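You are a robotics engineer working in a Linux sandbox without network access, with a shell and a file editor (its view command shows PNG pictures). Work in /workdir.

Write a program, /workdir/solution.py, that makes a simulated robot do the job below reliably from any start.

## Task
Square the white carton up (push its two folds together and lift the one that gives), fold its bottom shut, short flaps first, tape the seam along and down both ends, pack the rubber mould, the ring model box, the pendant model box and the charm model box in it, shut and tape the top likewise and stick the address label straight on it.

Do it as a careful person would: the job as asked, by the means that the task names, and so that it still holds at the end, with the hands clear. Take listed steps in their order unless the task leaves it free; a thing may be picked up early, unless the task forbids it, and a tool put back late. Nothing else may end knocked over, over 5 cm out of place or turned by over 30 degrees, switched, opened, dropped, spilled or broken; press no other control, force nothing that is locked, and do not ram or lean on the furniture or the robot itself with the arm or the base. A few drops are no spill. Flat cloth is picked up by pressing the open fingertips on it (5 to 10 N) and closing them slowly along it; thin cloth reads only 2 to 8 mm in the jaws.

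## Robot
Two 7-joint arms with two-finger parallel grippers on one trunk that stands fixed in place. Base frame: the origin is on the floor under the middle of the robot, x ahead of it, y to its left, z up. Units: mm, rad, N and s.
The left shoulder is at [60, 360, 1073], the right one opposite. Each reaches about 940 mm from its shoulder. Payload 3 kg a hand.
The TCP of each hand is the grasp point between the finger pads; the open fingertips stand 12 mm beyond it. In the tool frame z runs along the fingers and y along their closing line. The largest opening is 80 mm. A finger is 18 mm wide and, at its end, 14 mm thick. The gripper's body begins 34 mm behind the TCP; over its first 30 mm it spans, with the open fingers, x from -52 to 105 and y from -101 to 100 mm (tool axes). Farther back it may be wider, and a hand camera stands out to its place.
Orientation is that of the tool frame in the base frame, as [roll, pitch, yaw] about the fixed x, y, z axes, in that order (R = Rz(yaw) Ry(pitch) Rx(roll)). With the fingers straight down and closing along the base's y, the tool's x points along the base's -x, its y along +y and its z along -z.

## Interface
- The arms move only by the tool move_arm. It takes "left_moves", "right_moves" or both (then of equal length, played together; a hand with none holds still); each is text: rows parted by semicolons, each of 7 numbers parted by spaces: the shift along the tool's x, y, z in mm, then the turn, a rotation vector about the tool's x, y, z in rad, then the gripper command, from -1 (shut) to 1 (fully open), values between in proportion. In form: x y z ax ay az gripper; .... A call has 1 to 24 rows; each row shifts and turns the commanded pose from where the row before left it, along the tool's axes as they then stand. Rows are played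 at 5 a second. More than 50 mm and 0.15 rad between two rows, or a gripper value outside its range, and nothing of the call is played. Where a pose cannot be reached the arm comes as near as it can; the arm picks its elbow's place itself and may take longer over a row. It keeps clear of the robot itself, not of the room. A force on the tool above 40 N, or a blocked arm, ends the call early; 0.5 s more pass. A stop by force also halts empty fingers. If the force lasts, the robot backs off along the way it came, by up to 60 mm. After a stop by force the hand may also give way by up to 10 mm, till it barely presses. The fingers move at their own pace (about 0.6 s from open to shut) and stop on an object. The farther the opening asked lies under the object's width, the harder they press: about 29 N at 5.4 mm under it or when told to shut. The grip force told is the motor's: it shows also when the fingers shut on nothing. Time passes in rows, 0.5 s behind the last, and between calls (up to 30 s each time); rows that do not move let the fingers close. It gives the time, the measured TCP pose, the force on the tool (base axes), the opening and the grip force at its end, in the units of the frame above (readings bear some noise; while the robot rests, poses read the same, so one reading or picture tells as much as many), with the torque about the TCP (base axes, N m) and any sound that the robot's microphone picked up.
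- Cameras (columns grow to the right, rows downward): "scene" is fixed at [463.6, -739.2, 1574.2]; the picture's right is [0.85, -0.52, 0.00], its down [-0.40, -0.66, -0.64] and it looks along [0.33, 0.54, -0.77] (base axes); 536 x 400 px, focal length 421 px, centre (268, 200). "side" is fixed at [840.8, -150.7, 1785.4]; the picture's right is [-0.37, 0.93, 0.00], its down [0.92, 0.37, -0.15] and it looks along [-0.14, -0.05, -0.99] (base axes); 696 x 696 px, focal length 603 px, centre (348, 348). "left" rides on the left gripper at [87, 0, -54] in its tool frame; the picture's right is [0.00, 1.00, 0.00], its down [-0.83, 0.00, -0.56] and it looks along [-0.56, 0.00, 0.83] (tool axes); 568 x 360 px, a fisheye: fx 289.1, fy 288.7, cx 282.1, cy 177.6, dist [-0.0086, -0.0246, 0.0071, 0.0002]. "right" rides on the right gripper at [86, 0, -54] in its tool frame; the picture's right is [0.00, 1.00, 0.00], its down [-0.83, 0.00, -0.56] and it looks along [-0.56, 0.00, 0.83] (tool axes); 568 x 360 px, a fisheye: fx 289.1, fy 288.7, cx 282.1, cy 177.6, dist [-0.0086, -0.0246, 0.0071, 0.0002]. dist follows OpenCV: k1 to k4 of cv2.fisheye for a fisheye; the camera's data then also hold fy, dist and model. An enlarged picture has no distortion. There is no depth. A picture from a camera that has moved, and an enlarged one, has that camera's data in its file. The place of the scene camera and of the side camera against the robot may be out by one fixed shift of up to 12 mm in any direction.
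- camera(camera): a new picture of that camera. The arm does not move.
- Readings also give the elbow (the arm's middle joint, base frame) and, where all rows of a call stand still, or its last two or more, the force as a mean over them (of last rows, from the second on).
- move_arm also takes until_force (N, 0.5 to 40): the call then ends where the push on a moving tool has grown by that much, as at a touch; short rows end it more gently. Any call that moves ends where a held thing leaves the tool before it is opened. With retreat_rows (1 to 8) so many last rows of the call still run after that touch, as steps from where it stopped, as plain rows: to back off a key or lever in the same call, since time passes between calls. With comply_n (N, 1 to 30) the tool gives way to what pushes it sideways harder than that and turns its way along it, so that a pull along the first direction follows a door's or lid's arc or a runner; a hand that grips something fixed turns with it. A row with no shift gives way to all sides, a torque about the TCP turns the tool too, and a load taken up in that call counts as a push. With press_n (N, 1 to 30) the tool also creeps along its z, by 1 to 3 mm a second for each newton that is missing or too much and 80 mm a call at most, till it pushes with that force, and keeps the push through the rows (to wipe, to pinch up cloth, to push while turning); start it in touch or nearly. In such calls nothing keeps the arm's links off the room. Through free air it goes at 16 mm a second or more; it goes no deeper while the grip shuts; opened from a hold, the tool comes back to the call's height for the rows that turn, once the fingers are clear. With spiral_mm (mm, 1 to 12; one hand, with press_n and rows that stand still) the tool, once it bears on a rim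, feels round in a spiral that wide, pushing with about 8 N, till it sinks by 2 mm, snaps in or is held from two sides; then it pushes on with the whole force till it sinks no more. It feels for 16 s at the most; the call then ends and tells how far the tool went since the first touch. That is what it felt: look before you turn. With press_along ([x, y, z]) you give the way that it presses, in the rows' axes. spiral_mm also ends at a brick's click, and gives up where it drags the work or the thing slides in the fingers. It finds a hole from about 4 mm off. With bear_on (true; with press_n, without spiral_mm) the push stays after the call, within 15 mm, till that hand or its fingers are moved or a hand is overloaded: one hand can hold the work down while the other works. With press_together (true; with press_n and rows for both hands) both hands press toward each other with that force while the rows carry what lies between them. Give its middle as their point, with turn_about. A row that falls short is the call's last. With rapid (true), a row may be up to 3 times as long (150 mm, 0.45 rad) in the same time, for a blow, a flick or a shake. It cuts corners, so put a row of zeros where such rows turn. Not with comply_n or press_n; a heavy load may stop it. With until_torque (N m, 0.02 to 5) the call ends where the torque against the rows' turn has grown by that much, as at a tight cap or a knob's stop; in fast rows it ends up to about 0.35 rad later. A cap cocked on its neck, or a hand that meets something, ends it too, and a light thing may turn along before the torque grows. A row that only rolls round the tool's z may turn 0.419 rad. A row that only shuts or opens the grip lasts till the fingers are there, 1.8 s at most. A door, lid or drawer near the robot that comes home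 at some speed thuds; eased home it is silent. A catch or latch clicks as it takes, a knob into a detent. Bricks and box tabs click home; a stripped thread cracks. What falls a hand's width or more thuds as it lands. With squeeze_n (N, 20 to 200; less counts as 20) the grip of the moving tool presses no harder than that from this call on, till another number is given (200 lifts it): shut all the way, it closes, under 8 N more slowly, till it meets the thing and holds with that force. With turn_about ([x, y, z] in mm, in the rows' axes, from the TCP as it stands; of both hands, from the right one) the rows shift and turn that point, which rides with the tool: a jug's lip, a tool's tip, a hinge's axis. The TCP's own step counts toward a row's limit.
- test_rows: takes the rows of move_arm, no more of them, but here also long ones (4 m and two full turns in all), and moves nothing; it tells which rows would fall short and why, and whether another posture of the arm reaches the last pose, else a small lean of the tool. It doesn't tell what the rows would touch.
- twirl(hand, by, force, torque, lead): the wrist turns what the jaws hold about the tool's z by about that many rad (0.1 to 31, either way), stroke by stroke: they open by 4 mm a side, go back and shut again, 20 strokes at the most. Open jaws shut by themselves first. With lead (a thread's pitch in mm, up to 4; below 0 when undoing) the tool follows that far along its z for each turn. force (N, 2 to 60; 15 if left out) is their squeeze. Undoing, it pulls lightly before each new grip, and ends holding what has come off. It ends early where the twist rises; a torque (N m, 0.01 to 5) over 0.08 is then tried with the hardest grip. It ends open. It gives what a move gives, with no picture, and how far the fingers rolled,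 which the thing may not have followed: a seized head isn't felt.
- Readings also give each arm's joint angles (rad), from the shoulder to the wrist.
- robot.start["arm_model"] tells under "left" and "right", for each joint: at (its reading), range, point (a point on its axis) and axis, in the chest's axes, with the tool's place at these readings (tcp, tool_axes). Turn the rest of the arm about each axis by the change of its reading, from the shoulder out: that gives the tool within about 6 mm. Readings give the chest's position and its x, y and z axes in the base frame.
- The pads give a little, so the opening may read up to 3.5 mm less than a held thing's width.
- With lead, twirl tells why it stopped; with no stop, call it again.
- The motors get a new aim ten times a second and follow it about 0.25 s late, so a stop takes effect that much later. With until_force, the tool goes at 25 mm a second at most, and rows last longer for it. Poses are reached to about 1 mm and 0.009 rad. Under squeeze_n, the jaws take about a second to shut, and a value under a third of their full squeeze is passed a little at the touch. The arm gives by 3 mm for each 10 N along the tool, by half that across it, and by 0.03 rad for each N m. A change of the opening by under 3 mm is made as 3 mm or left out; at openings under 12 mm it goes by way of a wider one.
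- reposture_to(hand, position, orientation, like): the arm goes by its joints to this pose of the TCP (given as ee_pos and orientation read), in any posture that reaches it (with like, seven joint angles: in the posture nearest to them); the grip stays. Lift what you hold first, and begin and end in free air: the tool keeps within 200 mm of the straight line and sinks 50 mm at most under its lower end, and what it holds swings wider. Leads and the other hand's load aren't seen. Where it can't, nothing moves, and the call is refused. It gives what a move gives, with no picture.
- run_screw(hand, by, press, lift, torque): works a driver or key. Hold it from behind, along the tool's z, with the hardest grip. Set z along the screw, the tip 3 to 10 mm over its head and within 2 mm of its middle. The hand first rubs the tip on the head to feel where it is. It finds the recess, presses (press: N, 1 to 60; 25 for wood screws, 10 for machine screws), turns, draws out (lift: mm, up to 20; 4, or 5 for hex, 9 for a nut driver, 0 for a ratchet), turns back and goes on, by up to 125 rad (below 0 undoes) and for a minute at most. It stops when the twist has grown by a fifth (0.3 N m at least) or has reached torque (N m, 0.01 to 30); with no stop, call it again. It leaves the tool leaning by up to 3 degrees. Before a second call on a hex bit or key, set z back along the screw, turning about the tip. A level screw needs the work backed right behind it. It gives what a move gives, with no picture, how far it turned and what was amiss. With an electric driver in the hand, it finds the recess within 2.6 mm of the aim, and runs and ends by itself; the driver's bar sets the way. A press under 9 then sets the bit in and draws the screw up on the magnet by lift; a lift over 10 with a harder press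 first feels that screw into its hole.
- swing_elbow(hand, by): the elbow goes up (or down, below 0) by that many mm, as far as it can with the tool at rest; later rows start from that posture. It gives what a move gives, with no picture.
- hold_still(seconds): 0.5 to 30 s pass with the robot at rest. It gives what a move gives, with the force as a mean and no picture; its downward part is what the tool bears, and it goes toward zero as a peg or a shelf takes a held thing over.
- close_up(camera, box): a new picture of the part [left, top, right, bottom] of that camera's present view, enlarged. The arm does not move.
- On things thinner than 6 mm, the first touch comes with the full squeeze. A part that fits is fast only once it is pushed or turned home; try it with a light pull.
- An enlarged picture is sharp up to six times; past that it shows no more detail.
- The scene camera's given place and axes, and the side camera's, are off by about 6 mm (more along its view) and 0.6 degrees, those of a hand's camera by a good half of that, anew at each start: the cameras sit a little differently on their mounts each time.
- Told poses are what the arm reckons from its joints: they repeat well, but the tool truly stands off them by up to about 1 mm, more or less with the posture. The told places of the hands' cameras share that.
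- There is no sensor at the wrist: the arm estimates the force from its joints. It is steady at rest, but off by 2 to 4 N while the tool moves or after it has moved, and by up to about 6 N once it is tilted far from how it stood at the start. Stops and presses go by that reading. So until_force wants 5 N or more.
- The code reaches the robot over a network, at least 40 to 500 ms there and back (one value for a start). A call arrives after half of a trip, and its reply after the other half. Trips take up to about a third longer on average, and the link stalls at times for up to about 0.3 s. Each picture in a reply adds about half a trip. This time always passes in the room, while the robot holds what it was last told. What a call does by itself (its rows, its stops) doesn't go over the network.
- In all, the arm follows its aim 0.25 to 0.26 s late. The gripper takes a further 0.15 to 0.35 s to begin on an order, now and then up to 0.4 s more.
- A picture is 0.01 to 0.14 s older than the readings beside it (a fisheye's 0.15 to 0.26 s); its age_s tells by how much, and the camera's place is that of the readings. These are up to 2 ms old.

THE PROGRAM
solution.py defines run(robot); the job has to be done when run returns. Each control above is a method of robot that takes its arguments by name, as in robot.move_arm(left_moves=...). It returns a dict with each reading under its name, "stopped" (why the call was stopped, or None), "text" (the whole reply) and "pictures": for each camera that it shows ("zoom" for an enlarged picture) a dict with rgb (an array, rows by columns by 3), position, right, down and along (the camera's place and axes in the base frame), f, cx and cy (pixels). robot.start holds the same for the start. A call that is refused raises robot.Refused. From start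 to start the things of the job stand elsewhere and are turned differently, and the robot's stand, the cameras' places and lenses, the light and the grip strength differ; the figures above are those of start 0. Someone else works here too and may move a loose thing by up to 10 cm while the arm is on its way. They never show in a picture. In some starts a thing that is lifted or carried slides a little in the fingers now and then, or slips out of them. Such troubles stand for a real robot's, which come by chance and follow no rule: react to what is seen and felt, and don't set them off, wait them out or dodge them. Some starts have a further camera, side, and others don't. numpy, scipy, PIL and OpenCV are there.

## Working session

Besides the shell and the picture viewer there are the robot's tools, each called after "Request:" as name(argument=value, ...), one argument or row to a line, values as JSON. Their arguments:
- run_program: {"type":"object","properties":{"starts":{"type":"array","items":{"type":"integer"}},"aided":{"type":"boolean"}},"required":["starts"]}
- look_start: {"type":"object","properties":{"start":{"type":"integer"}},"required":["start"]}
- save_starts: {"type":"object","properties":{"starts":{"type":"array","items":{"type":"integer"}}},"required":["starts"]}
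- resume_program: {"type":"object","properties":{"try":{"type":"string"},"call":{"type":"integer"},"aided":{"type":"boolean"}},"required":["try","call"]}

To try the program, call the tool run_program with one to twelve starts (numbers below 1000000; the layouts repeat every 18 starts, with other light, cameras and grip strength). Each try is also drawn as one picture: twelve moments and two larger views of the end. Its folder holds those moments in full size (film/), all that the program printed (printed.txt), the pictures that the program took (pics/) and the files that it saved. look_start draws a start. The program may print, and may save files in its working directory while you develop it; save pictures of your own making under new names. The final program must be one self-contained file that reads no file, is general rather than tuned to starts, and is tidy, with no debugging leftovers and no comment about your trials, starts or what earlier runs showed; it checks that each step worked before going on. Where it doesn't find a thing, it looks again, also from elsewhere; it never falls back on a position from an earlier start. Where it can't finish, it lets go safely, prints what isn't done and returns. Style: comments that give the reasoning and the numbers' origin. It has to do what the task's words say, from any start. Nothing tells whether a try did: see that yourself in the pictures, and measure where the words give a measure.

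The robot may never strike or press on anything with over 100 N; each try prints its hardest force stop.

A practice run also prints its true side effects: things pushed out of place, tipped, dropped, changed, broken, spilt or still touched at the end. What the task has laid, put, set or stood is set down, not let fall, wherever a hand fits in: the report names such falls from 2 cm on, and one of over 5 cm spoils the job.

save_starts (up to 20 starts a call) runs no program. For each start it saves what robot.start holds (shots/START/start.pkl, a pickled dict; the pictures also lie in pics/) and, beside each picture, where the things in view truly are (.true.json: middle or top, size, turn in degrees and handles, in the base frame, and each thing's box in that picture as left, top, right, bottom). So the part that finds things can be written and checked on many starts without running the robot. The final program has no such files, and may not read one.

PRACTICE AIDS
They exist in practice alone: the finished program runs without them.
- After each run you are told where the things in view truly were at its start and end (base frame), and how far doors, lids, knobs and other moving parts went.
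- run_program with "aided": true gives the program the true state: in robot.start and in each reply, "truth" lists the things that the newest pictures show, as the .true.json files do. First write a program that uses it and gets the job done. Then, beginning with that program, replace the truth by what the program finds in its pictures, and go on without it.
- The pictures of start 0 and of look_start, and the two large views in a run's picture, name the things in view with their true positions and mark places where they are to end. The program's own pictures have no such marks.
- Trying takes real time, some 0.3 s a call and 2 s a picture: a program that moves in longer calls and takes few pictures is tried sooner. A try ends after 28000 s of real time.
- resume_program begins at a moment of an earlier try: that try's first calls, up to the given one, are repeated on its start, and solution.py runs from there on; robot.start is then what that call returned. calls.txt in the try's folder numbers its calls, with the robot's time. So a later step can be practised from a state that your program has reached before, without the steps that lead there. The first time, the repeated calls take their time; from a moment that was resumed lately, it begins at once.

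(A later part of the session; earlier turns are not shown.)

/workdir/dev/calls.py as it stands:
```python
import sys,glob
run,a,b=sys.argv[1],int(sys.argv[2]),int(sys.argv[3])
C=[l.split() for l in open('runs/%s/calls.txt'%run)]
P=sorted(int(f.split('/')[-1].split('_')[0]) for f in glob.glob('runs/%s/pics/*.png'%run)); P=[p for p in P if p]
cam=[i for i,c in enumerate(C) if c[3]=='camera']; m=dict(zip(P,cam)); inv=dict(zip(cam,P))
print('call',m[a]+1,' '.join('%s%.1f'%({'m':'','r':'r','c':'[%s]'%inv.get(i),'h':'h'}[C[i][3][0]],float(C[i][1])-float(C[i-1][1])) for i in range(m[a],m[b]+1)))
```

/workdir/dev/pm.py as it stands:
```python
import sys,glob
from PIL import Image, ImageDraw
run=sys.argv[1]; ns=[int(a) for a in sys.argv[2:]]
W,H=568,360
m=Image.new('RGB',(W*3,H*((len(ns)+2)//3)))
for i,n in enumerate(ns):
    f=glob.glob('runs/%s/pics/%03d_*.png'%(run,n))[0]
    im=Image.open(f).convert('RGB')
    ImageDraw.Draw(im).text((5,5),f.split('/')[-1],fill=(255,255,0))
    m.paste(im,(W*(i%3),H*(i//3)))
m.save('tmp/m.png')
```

```bash
cd /workdir && cat src/b_arm.py
```

```text
# ---------------------------------------------------------------- the arms

# The gripper as balls in its tool frame, from its stated outline: palm, the palm's corners,
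# the block on its back, camera, guiding grip, wrist, and the fingers half open.
HAND_BALLS = np.array(
    [(0, y, -68, 32) for y in (-70, -35, 0, 35, 70)]
    + [(0, y, z, 19) for y in (-86, 86) for z in (-51, -88)]
    + [(-36, 0, -58, 24), (92, 0, -63, 21), (-42, 42, -135, 25)]
    + [(0, 0, z, 48) for z in (-125, -165, -205, -250)]
    + [(0, y, z, 10) for y in (-35, 35) for z in (2, -20)], float)
OPEN_HAND = np.vstack([HAND_BALLS[:-4], [(0, y * k, z, 10) for y, z in ((46, 4), (54, -20)) for k in (-1, 1)]])


def room_for(poses):
    """What a hand and its wrist take up at some poses, with a margin, as boxes."""
    return [pose @ boxes((-85, 85, -85, 85, -340, -40))[0] for pose in poses]


class Arm:
    """Kinematics of one arm, for many postures at once.

    The robot follows rows with the least joint motion, so a path is only as good as the
    posture it starts in. This model plays paths through in advance to choose that posture.
    """

    def __init__(self, start, hand):
        model = start["arm_model"][hand]
        chest = Pose(start["chest position"], np.array(start["chest axes"]).T)
        self.zero = np.array(model["at"])
        self.low, self.high = np.array(model["range"]).T
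        self.points = chest @ np.array(model["point"])
        self.axes = unit(np.array(model["axis"]) @ chest.R.T)
        self.cross = np.array([np.cross(np.eye(3), axis) for axis in self.axes])
        tool_axes = Rotation.from_matrix(np.array(model["tool_axes"]).T).as_matrix()
        self.tool = chest @ Pose(model["tcp"], tool_axes)
        self.shoulder = self.points[1]
        self.side = np.sign(self.shoulder[1])
        self.refused = []       # postures that the robot would not take

    def forward(self, q):
        """Tool place and axes, joint points and joint axes for postures q (n, 7)."""
        R, shift = np.tile(np.eye(3), (len(q), 1, 1)), np.zeros((len(q), 3))
        points, joint_axes = np.empty((2, len(q), 7, 3))
        for i, cross in enumerate(self.cross):
            points[:, i], joint_axes[:, i] = R @ self.points[i] + shift, R @ self.axes[i]
            a = (q[:, i] - self.zero[i])[:, None, None]
            R = R @ (np.eye(3) + np.sin(a) * cross + (1 - np.cos(a)) * (cross @ cross))
            shift = points[:, i] - R @ self.points[i]
        return R @ self.tool.p + shift, R @ self.tool.R, points, joint_axes

    def follow(self, q, p, R, steps, stops=True):
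        """Moves postures to tool poses by damped least squares; gives them with their ease.

        Ease is the least room, in rad or the like, before anything limits the arm.
        With stops, a joint halts 0.1 rad short of its end and the others take over.
        """
        free = np.ones(q.shape, bool)
        for _ in range(steps):
            at, turned, points, joint_axes = self.forward(q)
            # Metres and rad, with a rad of the tool counted as 0.3 m.
            error = np.hstack([(p - at) / 1000, 0.3 * rotvec(R @ turned.transpose(0, 2, 1))])
            J = np.dstack([np.cross(joint_axes, at[:, None] - points) / 1000, 0.3 * joint_axes])
            J *= free[:, :, None]
            square = J.transpose(0, 2, 1) @ J + 1e-5 * np.eye(6)
            change = (J @ np.linalg.solve(square, error[:, :, None]))[:, :, 0]
            q = q + change * 0.4 / np.maximum(np.abs(change).max(1, keepdims=True), 0.4)
            if stops:
                free &= (q > self.low + 0.1) & (q < self.high - 0.1)
                q = np.clip(q, self.low + 0.1, self.high - 0.1)
        elbow = points[:, 3] - self.shoulder
        housing = points[:, 5] - 80 * self.side * joint_axes[:, 5] - self.shoulder
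        room = np.column_stack([
            np.minimum(q - self.low, self.high - q),
            np.maximum(q[:, 3] - 0.47, 0) ** 2 - 0.01,            # reach to spare, in 100 mm
            8 * np.sqrt(np.linalg.eigvalsh(square)[:, 0]) - 0.1,  # singular postures
            (elbow[:, 2] + 170) / 300,                            # elbow near the table
            (elbow[:, 1] * self.side + 240) / 300,                # elbow near the other arm
            (norm(housing) - 215) / 60,                           # wrist near the shoulder
            np.where(norm(error) > 0.003, -1, 1), *[norm(q - each) - 0.3 for each in self.refused]])
        return q, room.min(1)

    def balls(self, q, load=None):
        """Hand, load, wrist housing, forearm and upper arm as balls, for postures q.

        The housing reaches 125 mm along the sixth joint's axis, toward the other arm.
        """
        p, R, points, joint_axes = self.forward(q)
        held = HAND_BALLS if load is None else np.vstack([HAND_BALLS, load])
        housing = points[:, 5:6] - self.side * joint_axes[:, 5:6] * vec(-20, 30, 80)[:, None]
        links = np.hstack([np.linspace(points[:, 5], points[:, 3], 6, axis=1)[:, 1:],
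                           np.linspace(points[:, 2], points[:, 1], 4, axis=1)])
        return np.hstack([carried(p, R, held), np.insert(housing, 3, 49, axis=2), np.insert(links, 3, 60, axis=2)])

    def play(self, q, p, R, blocks, work):
        """Plays paths (one for each posture) through; gives the least ease along each.

        A gap of 50 mm between forearm and room counts as much as a rad at a joint.
        work is a further obstacle, given in the frame of each path's start.
        """
        ease = np.full(len(q), 1.0)
        for i in range(p.shape[1]):
            q, now = self.follow(q, p[:, i], R[:, i], 4)
            forearm = self.balls(q)[:, -12:-4]
            gap = clearance(forearm, blocks)
            forearm[..., :3] = (forearm[..., :3] - p[:, :1]) @ R[:, 0]
            gap = np.minimum(gap, clearance(forearm, work))
            ease = np.minimum(ease, np.minimum(now, gap / 50))
        return ease

    def postures(self, paths, blocks, tries, like=None, work=()):
        """For each of several equally long paths, the best starting posture and its ease."""
        seeds = np.random.default_rng(0).uniform(
            [-1.5, -0.8, -1.5, 1, -2.5, 0, -3.4], [1.5, 1.4, 1.5, 2.8, 2.5, 3, 1.9], (tries, 7))
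        if like is not None:
            seeds[0] = like
        p = np.repeat([[pose.p for pose in path] for path in paths], tries, axis=0)
        R = np.repeat([[pose.R for pose in path] for path in paths], tries, axis=0)
        q = self.follow(np.tile(seeds, (len(paths), 1)), p[:, 0], R[:, 0], 18, False)[0]
        middle = (self.low + self.high) / 2
        q, ease = self.follow(middle + wrap(q - middle, 2 * np.pi), p[:, 0], R[:, 0], 4)
        fit = ease > 0
        if fit.any():
            ease[fit] = self.play(q[fit], p[fit], R[fit], blocks, work)
        # Past 0.45 more ease buys nothing, so the shorter way there decides.
        score = ease if like is None else np.minimum(ease, 0.45) - 0.02 * norm(q - like)
        best = score.reshape(-1, tries).argmax(1) + tries * np.arange(len(paths))
        return q[best], ease[best]


class Rig:
    """The two arms, commanded by poses in the base frame."""

    def __init__(self, robot):
        self.robot = robot
        self.arms = {hand: Arm(robot.start, hand) for hand in HANDS}
        # The plate that the arms stand on, and their columns up to the shoulders.
        self.trunk = np.vstack([boxes((-300, 100, -400, 400, -900, -333), (-75, 75, -75, 75, -333, 0)) + arm.shoulder
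                                for arm in self.arms.values()])
        self.reading = robot.start
        # Rows count from the commanded pose, which under load is not the measured one.
        self.aim = {hand: self.pose(hand) for hand in HANDS}
        self.jaws = {hand: self.opening(hand) for hand in HANDS}
        self.load = {hand: None for hand in HANDS}
        self.room = {}
        self.sounds = []

    def pose(self, hand):
        R = Rotation.from_euler("xyz", self.reading[hand + "_orientation"]).as_matrix()
        return Pose(self.reading[hand + "_ee_pos"], R)

    def force(self, hand):
        return vec(*self.reading[hand + "_force"])

    def opening(self, hand):
        return self.reading[hand + "_opening"]

    def joints(self, hand):
        return vec(*self.reading[hand + "_joint angles"])

    def obstacles(self, *ignored):
        return [box for name, shape in self.room.items() if name not in ignored for box in shape]

    def note(self, reading):
        self.reading = reading
        if reading.get("heard"):
            self.sounds.append(str(reading["heard"]))

    def heard(self, sound):
        return any(sound in each for each in self.sounds)

    def row(self, hand, pose):
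        change = self.aim[hand].inverse() @ pose
        self.aim[hand] = pose
        numbers = [*change.p, *rotvec(change.R), np.clip(self.jaws[hand] / 40 - 1, -1, 1)]
        return " ".join("%.4f" % number for number in numbers)

    def move(self, paths, step=40, angle=0.14, rest=0, **options):
        """Plays each hand's list of poses, together, at so many mm and rad a row.

        Tells whether a touch that was asked for (until_force) ended it.
        """
        fine = subdivide([[self.aim[hand]] + path for hand, path in paths.items()], step, angle)
        fine = [path[1:] + path[-1:] * rest for path in fine]
        for first in range(0, len(fine[0]), 24):
            rows = {hand + "_moves": ";".join(self.row(hand, pose) for pose in path[first:first + 24])
                    for hand, path in zip(paths, fine)}
            self.note(self.robot.move_arm(**rows, **options))
            stop = self.reading["stopped"]
            short = [hand for hand in paths if hand + " hand out of" in self.reading["text"]]
            # A stop leaves both hands at their measured poses.
            for hand in (HANDS if stop else short):
                self.aim[hand] = self.pose(hand)
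            if stop and "until_force" in options:
                return True
            if stop or short:
                raise Trouble(stop or "the %s arm did not reach its pose" % short[0])
        return False

    def go(self, hand, path, **options):
        return self.move({hand: path if isinstance(path, list) else [path]}, **options)

    def shift(self, hand, by, **options):
        return self.go(hand, self.aim[hand] + by, **options)

    def touch(self, hand, by, force=6):
        """Moves by at most so much, until the hand meets something; gives where it did."""
        if not self.shift(hand, by, step=2, until_force=force):
            raise Trouble("the %s hand did not feel what it went for" % hand)
        return self.pose(hand)

    def bear(self, hand, force, along=-Z, most=20):
        """Presses on, by so many mm at most, till the push has grown by about that force; gives the shift.

        The arm gives 0.35 mm or more for each newton, so these steps don't overshoot.
        """
        start, idle = self.aim[hand].p, self.force(hand)
        while norm(self.aim[hand].p - start) < most:
            missing = force + (self.force(hand) - idle) @ along
            if missing < 0.2 * force:
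                return self.aim[hand].p - start
            self.shift(hand, 0.35 * missing * along, step=2.5)
        raise Trouble("the %s hand found nothing to bear on" % hand)

    def grip(self, hand, opening, **options):
        """Jaws that snap onto a hard thing may jolt the arm into a stop, so they get a second go."""
        if opening != self.jaws[hand]:
            self.jaws[hand], pose = opening, self.aim[hand]
            try:
                self.go(hand, pose, **options)
            except Trouble:
                self.go(hand, pose, **options)

    def other_arm(self, hand):
        other = OTHER[hand]
        return self.arms[other].balls(self.joints(other)[None], self.load[other])

    def gaps(self, hand, q):
        """For postures q, the least room to spare; the robot wants 50 mm between its arms."""
        mine, theirs = self.arms[hand].balls(q, self.load[hand]), self.other_arm(hand)

        def between(a, b):
            a, b = a[:, :, None], b[:, None]
            return (norm(a[..., :3] - b[..., :3]) - a[..., 3] - b[..., 3]).min((1, 2))

        return np.min([clearance(mine, self.obstacles()), between(mine, theirs) - 50,
                       between(mine[:, :-12], mine[:, -4:]) - 20, clearance(mine[:, :-12], self.trunk)], axis=0)

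    def routes(self, hand, goal):
        """Joint paths to a posture, straight or by way of one other, best first."""
        arm, here = self.arms[hand], self.joints(hand)
        wanted = min(50, self.gaps(hand, np.array([here, goal])).min() - 5)
        spread = np.linspace(0, 0.9, 120)[:, None] * np.random.default_rng(0).normal(size=(120, 7))
        vias = np.clip((here + goal) / 2 + spread, arm.low + 0.1, arm.high - 0.1)
        ways = np.hstack([np.linspace(here, vias, 16, axis=1), np.linspace(vias, goal, 16, axis=1)])
        found = []
        for i in range(len(ways)) if self.load[hand] is None else np.argsort(self.hazard(hand, ways)):
            gap, route = self.gaps(hand, ways[i]).min(), [here, vias[i], goal] if i else [here, goal]
            if gap >= wanted and vias[i, 3] > 0.7:
                yield route
            found.append((gap, route))
        gap, route = max(found, key=lambda each: each[0])
        if gap > min(15, wanted):
            yield route

    def hazard(self, hand, ways):
        """A load is best carried low, over the bench and not far: each way's length times the drop below it."""
        p, R = self.arms[hand].forward(ways.reshape(-1, 7))[:2]
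        middle = (p + R @ self.load[hand][:, :3].mean(0)).reshape(len(ways), -1, 3)
        bench = self.room["bench"][0]
        drop = middle[..., 2] - bench[:, 2].max() * (middle[..., 0] > bench[:, 0].min() + 40)
        return (norm(np.diff(middle, axis=1)) * drop[:, 1:]).sum(1)

    def travel(self, hand, *paths, beside=()):
        """Goes through free air to the start of a path, in the posture that suits the path.

        Of several paths, the earlier the better, it takes one that comes easy; gives that path.
        The posture leaves room for the other hand at the poses beside.
        """
        here = self.joints(hand)
        q, ease = self.arms[hand].postures(subdivide(paths, 25, 0.08), self.obstacles() + room_for(beside),
                                           max(24, 96 // len(paths)), here)
        ease = np.minimum(ease, self.gaps(hand, q) / 100)
        if ease.max() <= 0:
            raise Trouble("the %s arm cannot reach its work" % hand)
        score = np.minimum(ease, 0.3) - 0.02 * norm(q - here) - np.linspace(0, 0.2, len(paths))
        best = np.where(ease > 0, score, -np.inf).argmax()
        self.assume(hand, q[best])
        self.go(hand, paths[best][0])
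        return paths[best]

    def assume(self, hand, goal):
        for _ in range(4):
            for route in self.routes(hand, goal):
                # The robot plans long joint moves by itself, in wide swings; hops of at most
                # 0.8 rad go straight, so they stay on the route that was checked.
                hops = [q for a, b in zip(route, route[1:])
                        for q in np.linspace(a, b, int(np.abs(b - a).max() / 0.8) + 2)[1:]]
                done = 0
                while done < len(hops) and self.hop(hand, hops[done]):
                    done += 1
                if done == len(hops):
                    return
                if done:
                    break
        self.arms[hand].refused.append(goal)
        raise Trouble("the %s arm found no free way" % hand)

    def hop(self, hand, q):
        p, R = self.arms[hand].forward(q[None])[:2]
        try:
            self.note(self.robot.reposture_to(
                hand=hand, position=p[0].tolist(), like=q.tolist(),
                orientation=Rotation.from_matrix(R[0]).as_euler("xyz").tolist()))
        except self.robot.Refused:
            return False
        self.aim[hand] = self.pose(hand)
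        if self.reading["stopped"]:
            raise Trouble(self.reading["stopped"])
        return True

    def park(self, hand):
        """Takes a hand up and aside, out of the other's way and view."""
        aside = Pose(vec(420, self.arms[hand].side * 500 - 120, 1180), lean(X, 0))
        if norm(self.aim[hand].p - aside.p) > 10:
            self.travel(hand, [aside])
```

```bash
cd /workdir && cat src/d_paths.py
```

```text
# ---------------------------------------------------------------- hand paths
# Each is given in the frame of the thing worked on, so that the same path serves to choose
# a place for the work and to do it. The squared carton's frame lies amid its walls, x along
# its length (away from the robot), y to the left, z up.

LENGTH, WIDTH, BOARD, FLAP = 210, 150, 3.5, 76      # inside; the wall creases are inside, too
LONG_CREASE, SHORT_CREASE = 48, 44.5                # the flaps' creases, from the walls' middle
RIM = LONG_CREASE + FLAP                            # the edge of an upright long flap
LID = LONG_CREASE + BOARD / 2                       # the outside of a shut end
OUTER = vec(LENGTH / 2 + BOARD, WIDTH / 2 + BOARD)  # the outside of the walls
FLAT = LENGTH + WIDTH + 1                           # fold to fold, as delivered
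FOLDED = 30                                         # a flap that rests farther in has been folded
TIP = 12                                            # fingertips beyond the TCP
SIDE = {"left": 1, "right": -1}


def fingertips(point, toward, tilt):
    """A leaning hand whose lowest fingertip edge (the tips are 18 wide) is at a height."""
    return Pose(point + 9 * abs(sin(tilt)) * Z, lean(toward, tilt)).back(TIP)


def before(grasp):
    """Short of a grasp, where the hand's camera sees the whole thing; a raised camera needs less distance."""
    return grasp + (45 - 95 * max(grasp.R[2, 0], 0)) * grasp.R[:, 0] * (1, 1, 0) + 100 * Z


def dragging(height):
    """Ways to bear on the middle of the flat or shut carton. Only upright pads grip card."""
    return [fingertips(height * Z, toward, 0) for toward in (Y, X, -Y, -X)]


def pinching(upper):
    """Ways to take the open carton by a long flap that is still upright, 15 mm below its edge."""
    return [Pose(vec(0, (2 - k) * (OUTER[1] - BOARD / 2), LONG_CREASE)
                 + (FLAP - 15) * vec(0, (k - 2) * sin(upper[k]), cos(upper[k])), lean(toward, 0))
            for toward in (X, -X) for k in (3, 1) if upper[k] < FOLDED]


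SLIDE = 80      # the carton slides along as it opens, which leaves both hands room at its ends
OPENING = (0, 2, 8, 8.3, 8.6, 9, 10, 12, 14, 16, 20, *range(24, 91, 6))


def squaring(hand, angle):
    """A hand on its fold of the carton opened by an angle (frame: under the flat carton's middle).

    The right fingers lean, so that the fold rides on them and can turn. The squeeze of
    10 mm (20 N) makes the carton open rather than lift, and is eased once it has. From
    54 degrees on the wall bears on the block on the left hand's back instead; that hand
    rises a little faster than the wall, which would else wedge under it.
    """
    squeeze = np.interp(angle, [0, 2, 8, 9, 16, 40, 66, 90], [0, 3, 3, 10, 10, 3, 5, 3]) * X
    fold = (np.interp(angle, [20, 72], [0, SLIDE]) - FLAT / 2) * X
    wall = X * cos(angle) + Z * sin(angle)
    proud = BOARD * sin(angle) * X
    if hand == "right":
        foot = vec(LENGTH + 7, 0, np.interp(angle, [0, 2, 20, 60], [15, 10, 10, 13]))
        return Pose(fold + foot + WIDTH * wall + proud - squeeze, lean(-X, -15))
    R = lean(X, np.clip((angle - 50) / 4, 0, 10))
    if angle < 54:
        return Pose(fold + vec(-9, 0, np.interp(angle, [36, 42, 48], [15, 16, 20])) + squeeze, R)
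    return Pose(fold + 8 * Z + 66 * wall - proud + squeeze - R @ vec(-46, 0, -38), R)


def beside_fold(hand, height):
    return squaring(hand, 0) + vec(-12 * SIDE[hand], 0, height)


LYING = Pose(vec(SLIDE + (LENGTH - FLAT) / 2, 0, OUTER[1]), turn(X, 90))    # where squaring leaves it


def locking():
    """The left hand folds in the near short flap of the lying carton.

    The hand is nearly level, with the upper long flap between palm and camera, and turns
    toward the opening so that the palm stays off the wall's edge. The push of 4 N could swing
    the light carton round, so the fingertip also drags it down onto the bench.
    """
    path = []
    for angle in range(-20, 111, 10):
        R = turn(X, -90) @ lean(-turn(Z, np.clip(angle / 2, 15, 47)) @ X, -82)
        corner = vec(-OUTER[0], 25 - angle / 10, SHORT_CREASE) + 48 * vec(sin(angle), 0, cos(angle))
        path.append(Pose(corner - R @ vec(0, -14, TIP), R))
    return [path[0].back(15) + 170 * Y, path[0].back(15)] + path


def rolled(carton, axis, angle, shape):
    """A carton's pose turned about a level axis through it, and resting on the bench again."""
    turned = Pose(carton.p, turn(axis, angle) @ carton.R)
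    return turned + ((carton @ shape)[..., 2].min() - (turned @ shape)[..., 2].min()) * Z


def rolling(hand, carton, axis, angle, shape, grasp):
    """One of two level hands that take the carton between them and roll its top away.

    axis points to the left hand, grasp is that hand's point on the carton. The cameras start
    underneath, as only then the wrists have half a turn to go. The hands rock on their
    fingertips by 6 degrees to keep camera and wrist off the bench. 4.5 mm of squeeze a
    side make 9 N. Gives approach, carry and retreat.
    """
    inward, point = -SIDE[hand] * axis, carton.R @ grasp
    point = point - (point @ axis) * (axis + inward)
    grip = carton.inverse() @ Pose(carton.p + point, axes(inward, np.cross(Z, inward)))

    def hold(roll, lift, gap):
        rocked = grip @ Pose(0 * Z, turn(Y, 6 * cos(roll)))
        return (rolled(carton, axis, roll, shape) @ rocked).back(TIP) + (lift * Z - gap * inward)

    return ([hold(0, 130, 45), hold(0, 0, 25), hold(0, 0, -4.5)],
            [hold(roll, 14, -4.5) for roll in range(0, angle + 1, 10)] + [hold(angle, 1, -4.5)],
            [hold(angle, 1, 25), hold(angle, 130, 45)])


def creasing(end, start=0):
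    """The right hand folds a short flap (end: 1 far, -1 near) in from some angle to past level.

    Pushed on its face, a flap would slide the light carton away; so the pads bear on its
    edge and drag that round. The right long flap stands between palm and camera, and the
    camera's stalk over it limits the depth.
    """
    def at(angle, above):
        crease = vec(end * (OUTER[0] - BOARD / 2), -32, SHORT_CREASE)
        return fingertips(crease + FLAP * vec(-end * sin(angle), 0, cos(angle)) + above * Z, Y, -8)

    arc = [at(a, np.interp(a, [0, 50], [-6, -2])) for a in np.linspace(start, 103, 24)]
    return [at(start, 125 - FLAP * cos(start)), at(start, 8)] + arc + [at(90, 125)]


def spreading(hand):
    """A hand hooks its fingers over the long flap on its side and bends it out; it stays at about 6 degrees."""
    inward = -SIDE[hand] * Y
    R = lean(inward, 45)
    return [Pose((FLAP * sin(angle) - WIDTH / 2) * inward + (LONG_CREASE + FLAP * cos(angle) + above) * Z
                 - R @ vec(9, 0, -2), R)
            for angle, above in ((-30, 100), (11, 30), (11, 0), (0, 0), (-11, 0), (-22, 0))]


def holding_short_flaps(gap=0):
    """The open right hand keeps both short flaps down, leaving the left long flap room.

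    It comes down astride the gap between their edges, and follows the higher edge inward.
    """
    return [fingertips(vec(x * gap, y, SHORT_CREASE + z), Y, -8)
            for x, y, z in ((0, -32, 190), (1, -32, 95), (1, -34, 48), (-1.5, -38, 20), (-2, -42, -14))]


def folding(hand, start=0):
    """A hand drags the edge of the long flap on its side round by the ends of its pads.

    It presses by 7 mm, which makes 12 N. The left hand leans far, to leave the right one room;
    it nudges the carton by 5 mm, so that the edge is sure to lie amid its pads. Once the flap
    lies flat against the fingertips, their lower rim takes over. Gives approach, both halves
    of the fold, and the way back as the flap springs up.
    """
    inward, (tilt, nudge) = -SIDE[hand] * Y, (45, 5) if hand == "left" else (20, 1)

    def flap(angle):
        return Z * cos(angle) + inward * sin(angle)

    def at(angle, beyond, short=0):
        crease = LONG_CREASE * Z + (nudge - short - OUTER[1] + BOARD / 2) * inward
        rolled_on = np.interp(angle, [45, 90], [0, 1]) * Z - 9 * (flap(max(angle, 90 - tilt)) - flap(90 - tilt))
        return Pose(crease + (FLAP + 1 + beyond) * flap(angle) + rolled_on, lean(inward, tilt)).back(TIP + 1)

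    return ([at(-30, 125), at(start, 40, 20), at(start, 0, 4 * nudge), at(start, 0)],
            [at(a, -7) for a in np.linspace(start, 40, 10)], [at(a, -7) for a in range(45, 96, 5)],
            [at(a, -7) for a in range(90, 39, -10)] + [at(30, 45), at(-30, 125)])


def holding_long_flaps():
    """The left hand keeps both long flaps down at the near end, a pad on each."""
    return [fingertips(vec(-60, 0, LID + z), X, 12) for z in (115, 70, -6)]


def steadying():
    """The left hand gives way to the tape gun, then bears on the lid beside the seam."""
    return [fingertips(vec(-70, 0, LID + 70), X, 18), fingertips(vec(-60, 170, LID + 80), turn(Z, -40) @ X, 30)] + [
        fingertips(vec(-20, y, LID + z), -Y, 30) for y, z in ((130, 70), (55, 30), (55, 3))]


# The tape gun's frame lies at its roller, x from handle to nose, y toward the blade.
# The hand takes the handle as near the roller as it goes. A weak grip would let the nose sink,
# so the hand leans till its camera lies over the handle's end and stops that.
GUN_GRIP = Pose(vec(-184, 33, -3), lean(X, 14))
ROLLER = 12


def gun_at(x, z, swing, twist=0):
    """The hand with the roller over the seam, the nose down, then swung toward the near end.

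    A twist turns the hand on by itself, which presses the roller that way as a spring would.
    """
    nose = -Z * cos(swing) - X * sin(swing)
    hand = Pose(vec(x, 0, LID + z), np.column_stack([nose, np.cross(-Y, nose), -Y])) @ GUN_GRIP
    return Pose(hand.p, turn(Y, twist) @ hand.R)


def taping(onward):
    """The gun's way in parts: to the far wall, up it, onto the lid, along the seam in two
    stretches, round the near corner, down the near wall, the cut, and away.

    On the far wall the gun pries weak jaws apart, and only a growing twist keeps up the 4 N
    that the tape needs. At the corners the roller eases off, lest it catch on the edges. For
    the cut the gun swings back on its roller till the blade meets the wall. The hand comes back
    by 540 mm in all, nearly its whole reach, so between the stretches the carton may slide onward.
    """
    wall = OUTER[0] + ROLLER
    return [[gun_at(*k) + (i > 3) * onward * X for k in part] for i, part in enumerate((
        ((wall + 20, 105, 10), (wall + 20, 30, 10), (wall + 12, -60, 10)),
        ((wall, -60, 10, 4), (wall, -6, 10, 13)),
        ((wall, -5, 10), (wall - 2, 12, 16), (105, 20, 24), (100, 10, 24), (88, 9, 20)),
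        ((40, 9, 15),),
        ((40, 9, 15), (-20, 9, 0), (-100, 9, -15)),
        ((-108, 10, -18), (-117, 8, -42), (-wall, 0, -62), (-wall - 1, -10, -70)),
        ((5 - wall, -58, -70),),
        [(deeper - wall, -58, swing) for deeper, swing in ((4, -45), (4, -41), (4, -38), (4, -35), (2, -33))],
        ((-wall - 25, -58, -35), (-wall - 25, 70, -20))))]


def tipping():
    """Ways to take a gun that stands on edge by the top of its roll, and tip it past its balance at 28 degrees."""
    return [[Pose(29 * Y, turn(X, -angle)) @ Pose(vec(117, -29, 100), lean(toward, tilt)) for angle in range(0, 46, 5)]
            for tilt in (0, 20, -20) for toward in (X, -X)]


def overturning():
    """Ways to turn back a gun that lies upside down.

    It swivels in a light grip on the end of its handle, 292 mm from its nose. So the hand raises it
    till it hangs, turns half round, leans to swing the nose out, and lays it down nose first.
    """
    def ways(toward, half):
        yield Pose(vec(-50, 0, 29), lean(toward, 0))
        for yaw in (0, half / 2, half):
            yield Pose(vec(80, 0, 350), lean(turn(Z, yaw) @ toward, 0))
        for pitch in range(90, -1, -10):
            end = vec(242, 0, 30 * (pitch > 80)) + turn(Y, pitch) @ vec(-292, 0, 29)
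            yield Pose(end, turn(Y, -min(pitch, 45)) @ lean(-toward, 0))

    return [list(ways(toward, half)) for toward in (-X, X) for half in (180, -180)]


# The hand fits into the carton only at its middle, palm along it, and leaning so far that the
# camera tucks in under the wrist. Then it is 146 mm wide, with the TCP 21 mm from a long wall.
# Any deeper than DEEPEST the wrist would wedge against the other long flap.
STOOP, INSET, DEEPEST = 32, 21, -4
FLOOR = BOARD / 2 - LONG_CREASE


def holds(size, to_pack):
    """The ways to take one of the goods, the roomiest for the jaws first.

    To pack it, the leaning hand takes it by its very top, so that it will clear the wall by
    5 mm. The flat mould is held so that it dips, as it would else not reach the floor.
    Just to move it, the hand may turn a little from what is near, and lean till camera or block
    nears the bench. A thing on edge is best taken leaning so far that the hand can lay it flat.
    """
    ways = [(toward, abs(size @ toward) / 2) for toward in (X, -X, Y, -Y)]
    if to_pack:
        dip = 16 if size[2] < 25 else 2
        inset = INSET - 5 - size[2] * sin(dip)
        return [Pose((half - inset) * toward + (size + 3) * Z, lean(toward, STOOP - dip)) for toward, half in ways]
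    righting = [Pose((4 - half) * toward + (size - 12) * Z, lean(toward, 35)) for toward, half in ways[2:]]
    return (righting if on_edge(size) else []) + [
        Pose(k * (half - 12) * toward + (size - 5 + abs(tilt) / 10) * Z, lean(turn(Z, askew) @ toward, tilt))
        for pair, askew in ((ways[:2], 0), (ways[2:], 0), (ways[:2], 15), (ways[:2], -15))
        for tilt in (0, -15, 15, -30, 25, -42) for k in (0, -1, 1) for toward, half in pair]


def on_edge(size):
    return size[2] > size[1]


def laid_flat(size, grasp):
    """A grasp on a thing on edge, in the frame of that thing as it will lie with the hand's side up."""
    up = -np.sign(grasp.R[1, 2]) * Y
    return Pose((size[2] * Z - size[1] * up) / 2, axes(up, X if size[2] > size[0] else Z)).inverse() @ grasp


def packing(side, height, aside=0):
    """The hand goes down along a long wall (1: left, -1: right) to a height over the floor.

    It sidesteps, so that load, camera and block each pass the flaps' edges with room to spare.
    For the block it also stoops 6 degrees more, which makes it 7 mm narrower.
    """
    way = ((-7, 90, 0), (-7, 45, 0), (-7, 17, 0), (5, 11, 0), (5, -2, 0), (-4, -45, 6), (-4, -71, 6),
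           (-3, -85, 0), (-3, max(FLOOR + height, DEEPEST) - RIM, 0))
    return [Pose(vec(0, side * (WIDTH / 2 - INSET + y + aside), RIM + z), lean(side * Y, STOOP + more))
            for y, z, more in way]


def holding_label(slope, above, ahead=0):
    """The left hand with the label's free end (label's frame; x away from that end).

    The first 38 mm stay straight in the jaws, sloping down to where the label bends.
    """
    R = axes(X * cos(slope) - Z * sin(slope), X * sin(slope) + Z * cos(slope))
    return Pose(vec(ahead - 19, 0, above), R).back(31)


def peeling():
    """The left hand goes round the label's free end and lifts it off; any flatter, its wrist might not reach."""
    return [holding_label(42, *k) for k in ((0, -25), (0, 0), (40, 0), (150, -30))]


def labelling():
    """The label's drooping end lands first and stays put while the rest comes down on the lid.
    Gives that way, and the way on which the jaws then slip off the glue."""
    return [[holding_label(*k) for k in part] for part in (
        ((30, 140, 15), (30, 70, 15), (30, 50, 15), (33, 35, 6), (38, 20, 0), (45, 4, -3)),
        ((45, 9, -18), (45, 11, -40)))]


def dabbing(x, tilt=0):
    """The right hand comes down onto the label; leaning, it leaves the left one room."""
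    return [fingertips(vec(x + (z - 4) * sin(tilt), 0, z), -X, tilt) for z in (90, 4)]
```

```bash
cd /workdir && for s in 116 118; do ls runs/110_start$s/pics/*.png | xargs -n1 basename | sort -n | awk -F_ '$1>230 && $1<400' | tr '\n' ' '; echo; done; sed -n 250,268p runs/110_start118/calls.txt | tr '\n' ';'; echo; sed -n 252,270p runs/110_start116/calls.txt | tr '\n' ';'; echo; grep -n hold_still runs/108_start112/calls.txt; cat runs/108_start112/printed.txt
```

```text
245_left.png 246_right.png 256_left.png 257_right.png 265_right.png 293_left.png 312_left.png 336_right.png 340_right.png 345_right.png 351_left.png 354_left.png 357_left.png 360_left.png 363_left.png 370_right.png 381_right.png 386_right.png 399_left.png 
238_right.png 251_left.png 252_right.png 266_left.png 267_right.png 279_left.png 280_right.png 296_left.png 297_right.png 309_right.png 313_right.png 319_left.png 323_left.png 326_left.png 330_left.png 333_left.png 341_right.png 349_right.png 358_left.png 359_right.png 369_left.png 370_right.png 378_right.png 392_left.png 
250 459.2 s move_arm;251 461.5 s move_arm;252 462.7 s move_arm;253 465.5 s move_arm;254 468.6 s move_arm;255 469.6 s move_arm;256 471.1 s reposture_to;257 471.8 s move_arm;258 473.0 s reposture_to;259 473.8 s move_arm;260 473.8 s camera;261 474.0 s camera;262 476.8 s move_arm;263 481.9 s move_arm;264 484.5 s hold_still;265 486.1 s reposture_to;266 487.9 s reposture_to;267 488.7 s move_arm;268 490.5 s reposture_to;
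252 508.8 s move_arm;253 509.8 s move_arm;254 512.5 s move_arm;255 516.3 s move_arm;256 520.8 s move_arm;257 526.4 s move_arm;258 529.5 s move_arm;259 529.8 s camera;260 532.4 s move_arm;261 533.6 s move_arm;262 534.8 s move_arm;263 535.8 s move_arm;264 536.7 s move_arm;265 542.3 s move_arm;266 545.0 s move_arm;267 547.8 s hold_still;268 550.4 s move_arm;269 552.5 s reposture_to;270 554.5 s reposture_to;
580:580 1034.0 s hold_still
616:616 1089.3 s hold_still
842:842 1510.6 s hold_still
863:863 1542.4 s hold_still
1069:1069 1904.3 s hold_still
Trouble: there is no room to grasp the charm model box
Trouble: stopped in row 1 (right hand): the force on the tool passed its limit at 45 N (the readings are from after the stop); the commanded pose is now the measured one
Trouble: the carton is not as expected
Trouble: the tape does not run along the seam and down both ends
Done.
```

```bash
cd /workdir && python3 dev/calls.py 110_start118 251 297; python3 dev/calls.py 110_start116 293 345; python3 dev/pm.py 110_start118 251 252 266 267 279 280 296 297 309; cp tmp/m.png tmp/m1.png;  ls runs/110_start116/pics/*.png | xargs -n1 basename | sort -n | awk -F_ '$1>390 && $1<560' | tr '\n' ' '
```

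```text
call 218 [251]0.1 [252]0.2 r3.2 r1.3 0.8 r1.2 0.8 5.3 4.6 r1.5 0.7 r1.9 r1.3 0.7 [266]0.1 [267]0.2 3.9 1.7 6.1 1.1 1.8 1.3 r1.3 0.8 r1.2 0.7 [279]0.1 [280]0.2 2.6 4.3 1.8 5.3 0.8 2.3 1.2 2.8 3.1 1.0 r1.5 0.7 r1.2 0.8 [296]0.0 [297]0.2
call 242 [293]0.2 1.6 r2.1 r1.9 r1.8 1.0 2.7 1.6 2.9 2.8 3.4 1.0 2.7 3.8 4.5 5.6 3.1 [312]0.3 2.6 1.2 1.2 1.0 0.9 5.6 2.7 h2.8 2.6 r2.1 r2.0 r2.1 1.0 r2.0 r1.9 r2.0 0.9 1.6 5.4 1.4 1.2 1.7 [336]0.2 r2.2 r2.3 1.8 [340]0.3 r2.9 r1.8 1.1 [345]0.3
399_left.png 416_left.png 444_right.png 448_left.png 456_right.png 459_right.png 465_left.png 468_left.png 471_left.png 474_left.png 477_left.png 484_left.png 497_left.png 500_left.png 514_left.png 522_right.png 532_right.png 538_right.png 559_left.png 
```

View /workdir/tmp/m1.png

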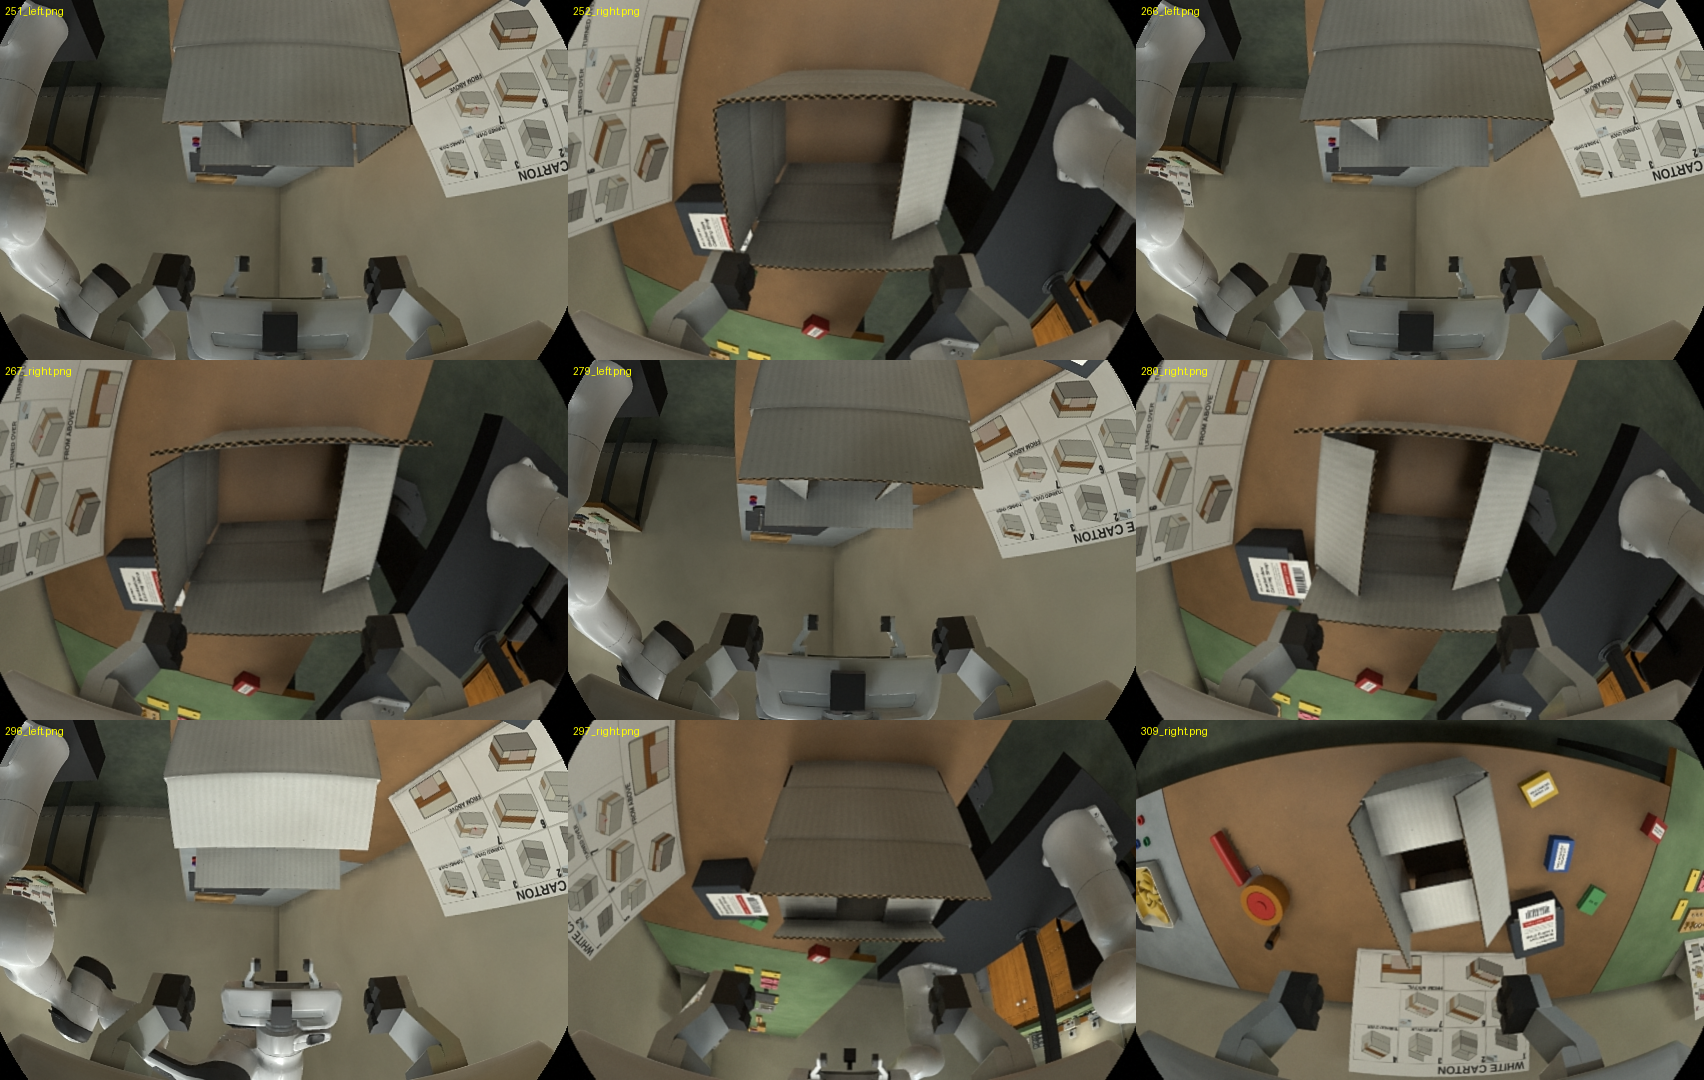

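```bash
cd /workdir && python3 dev/pm.py 110_start116 312 336 340 345 386 399 416 448 459
```

```text
(no output)
```

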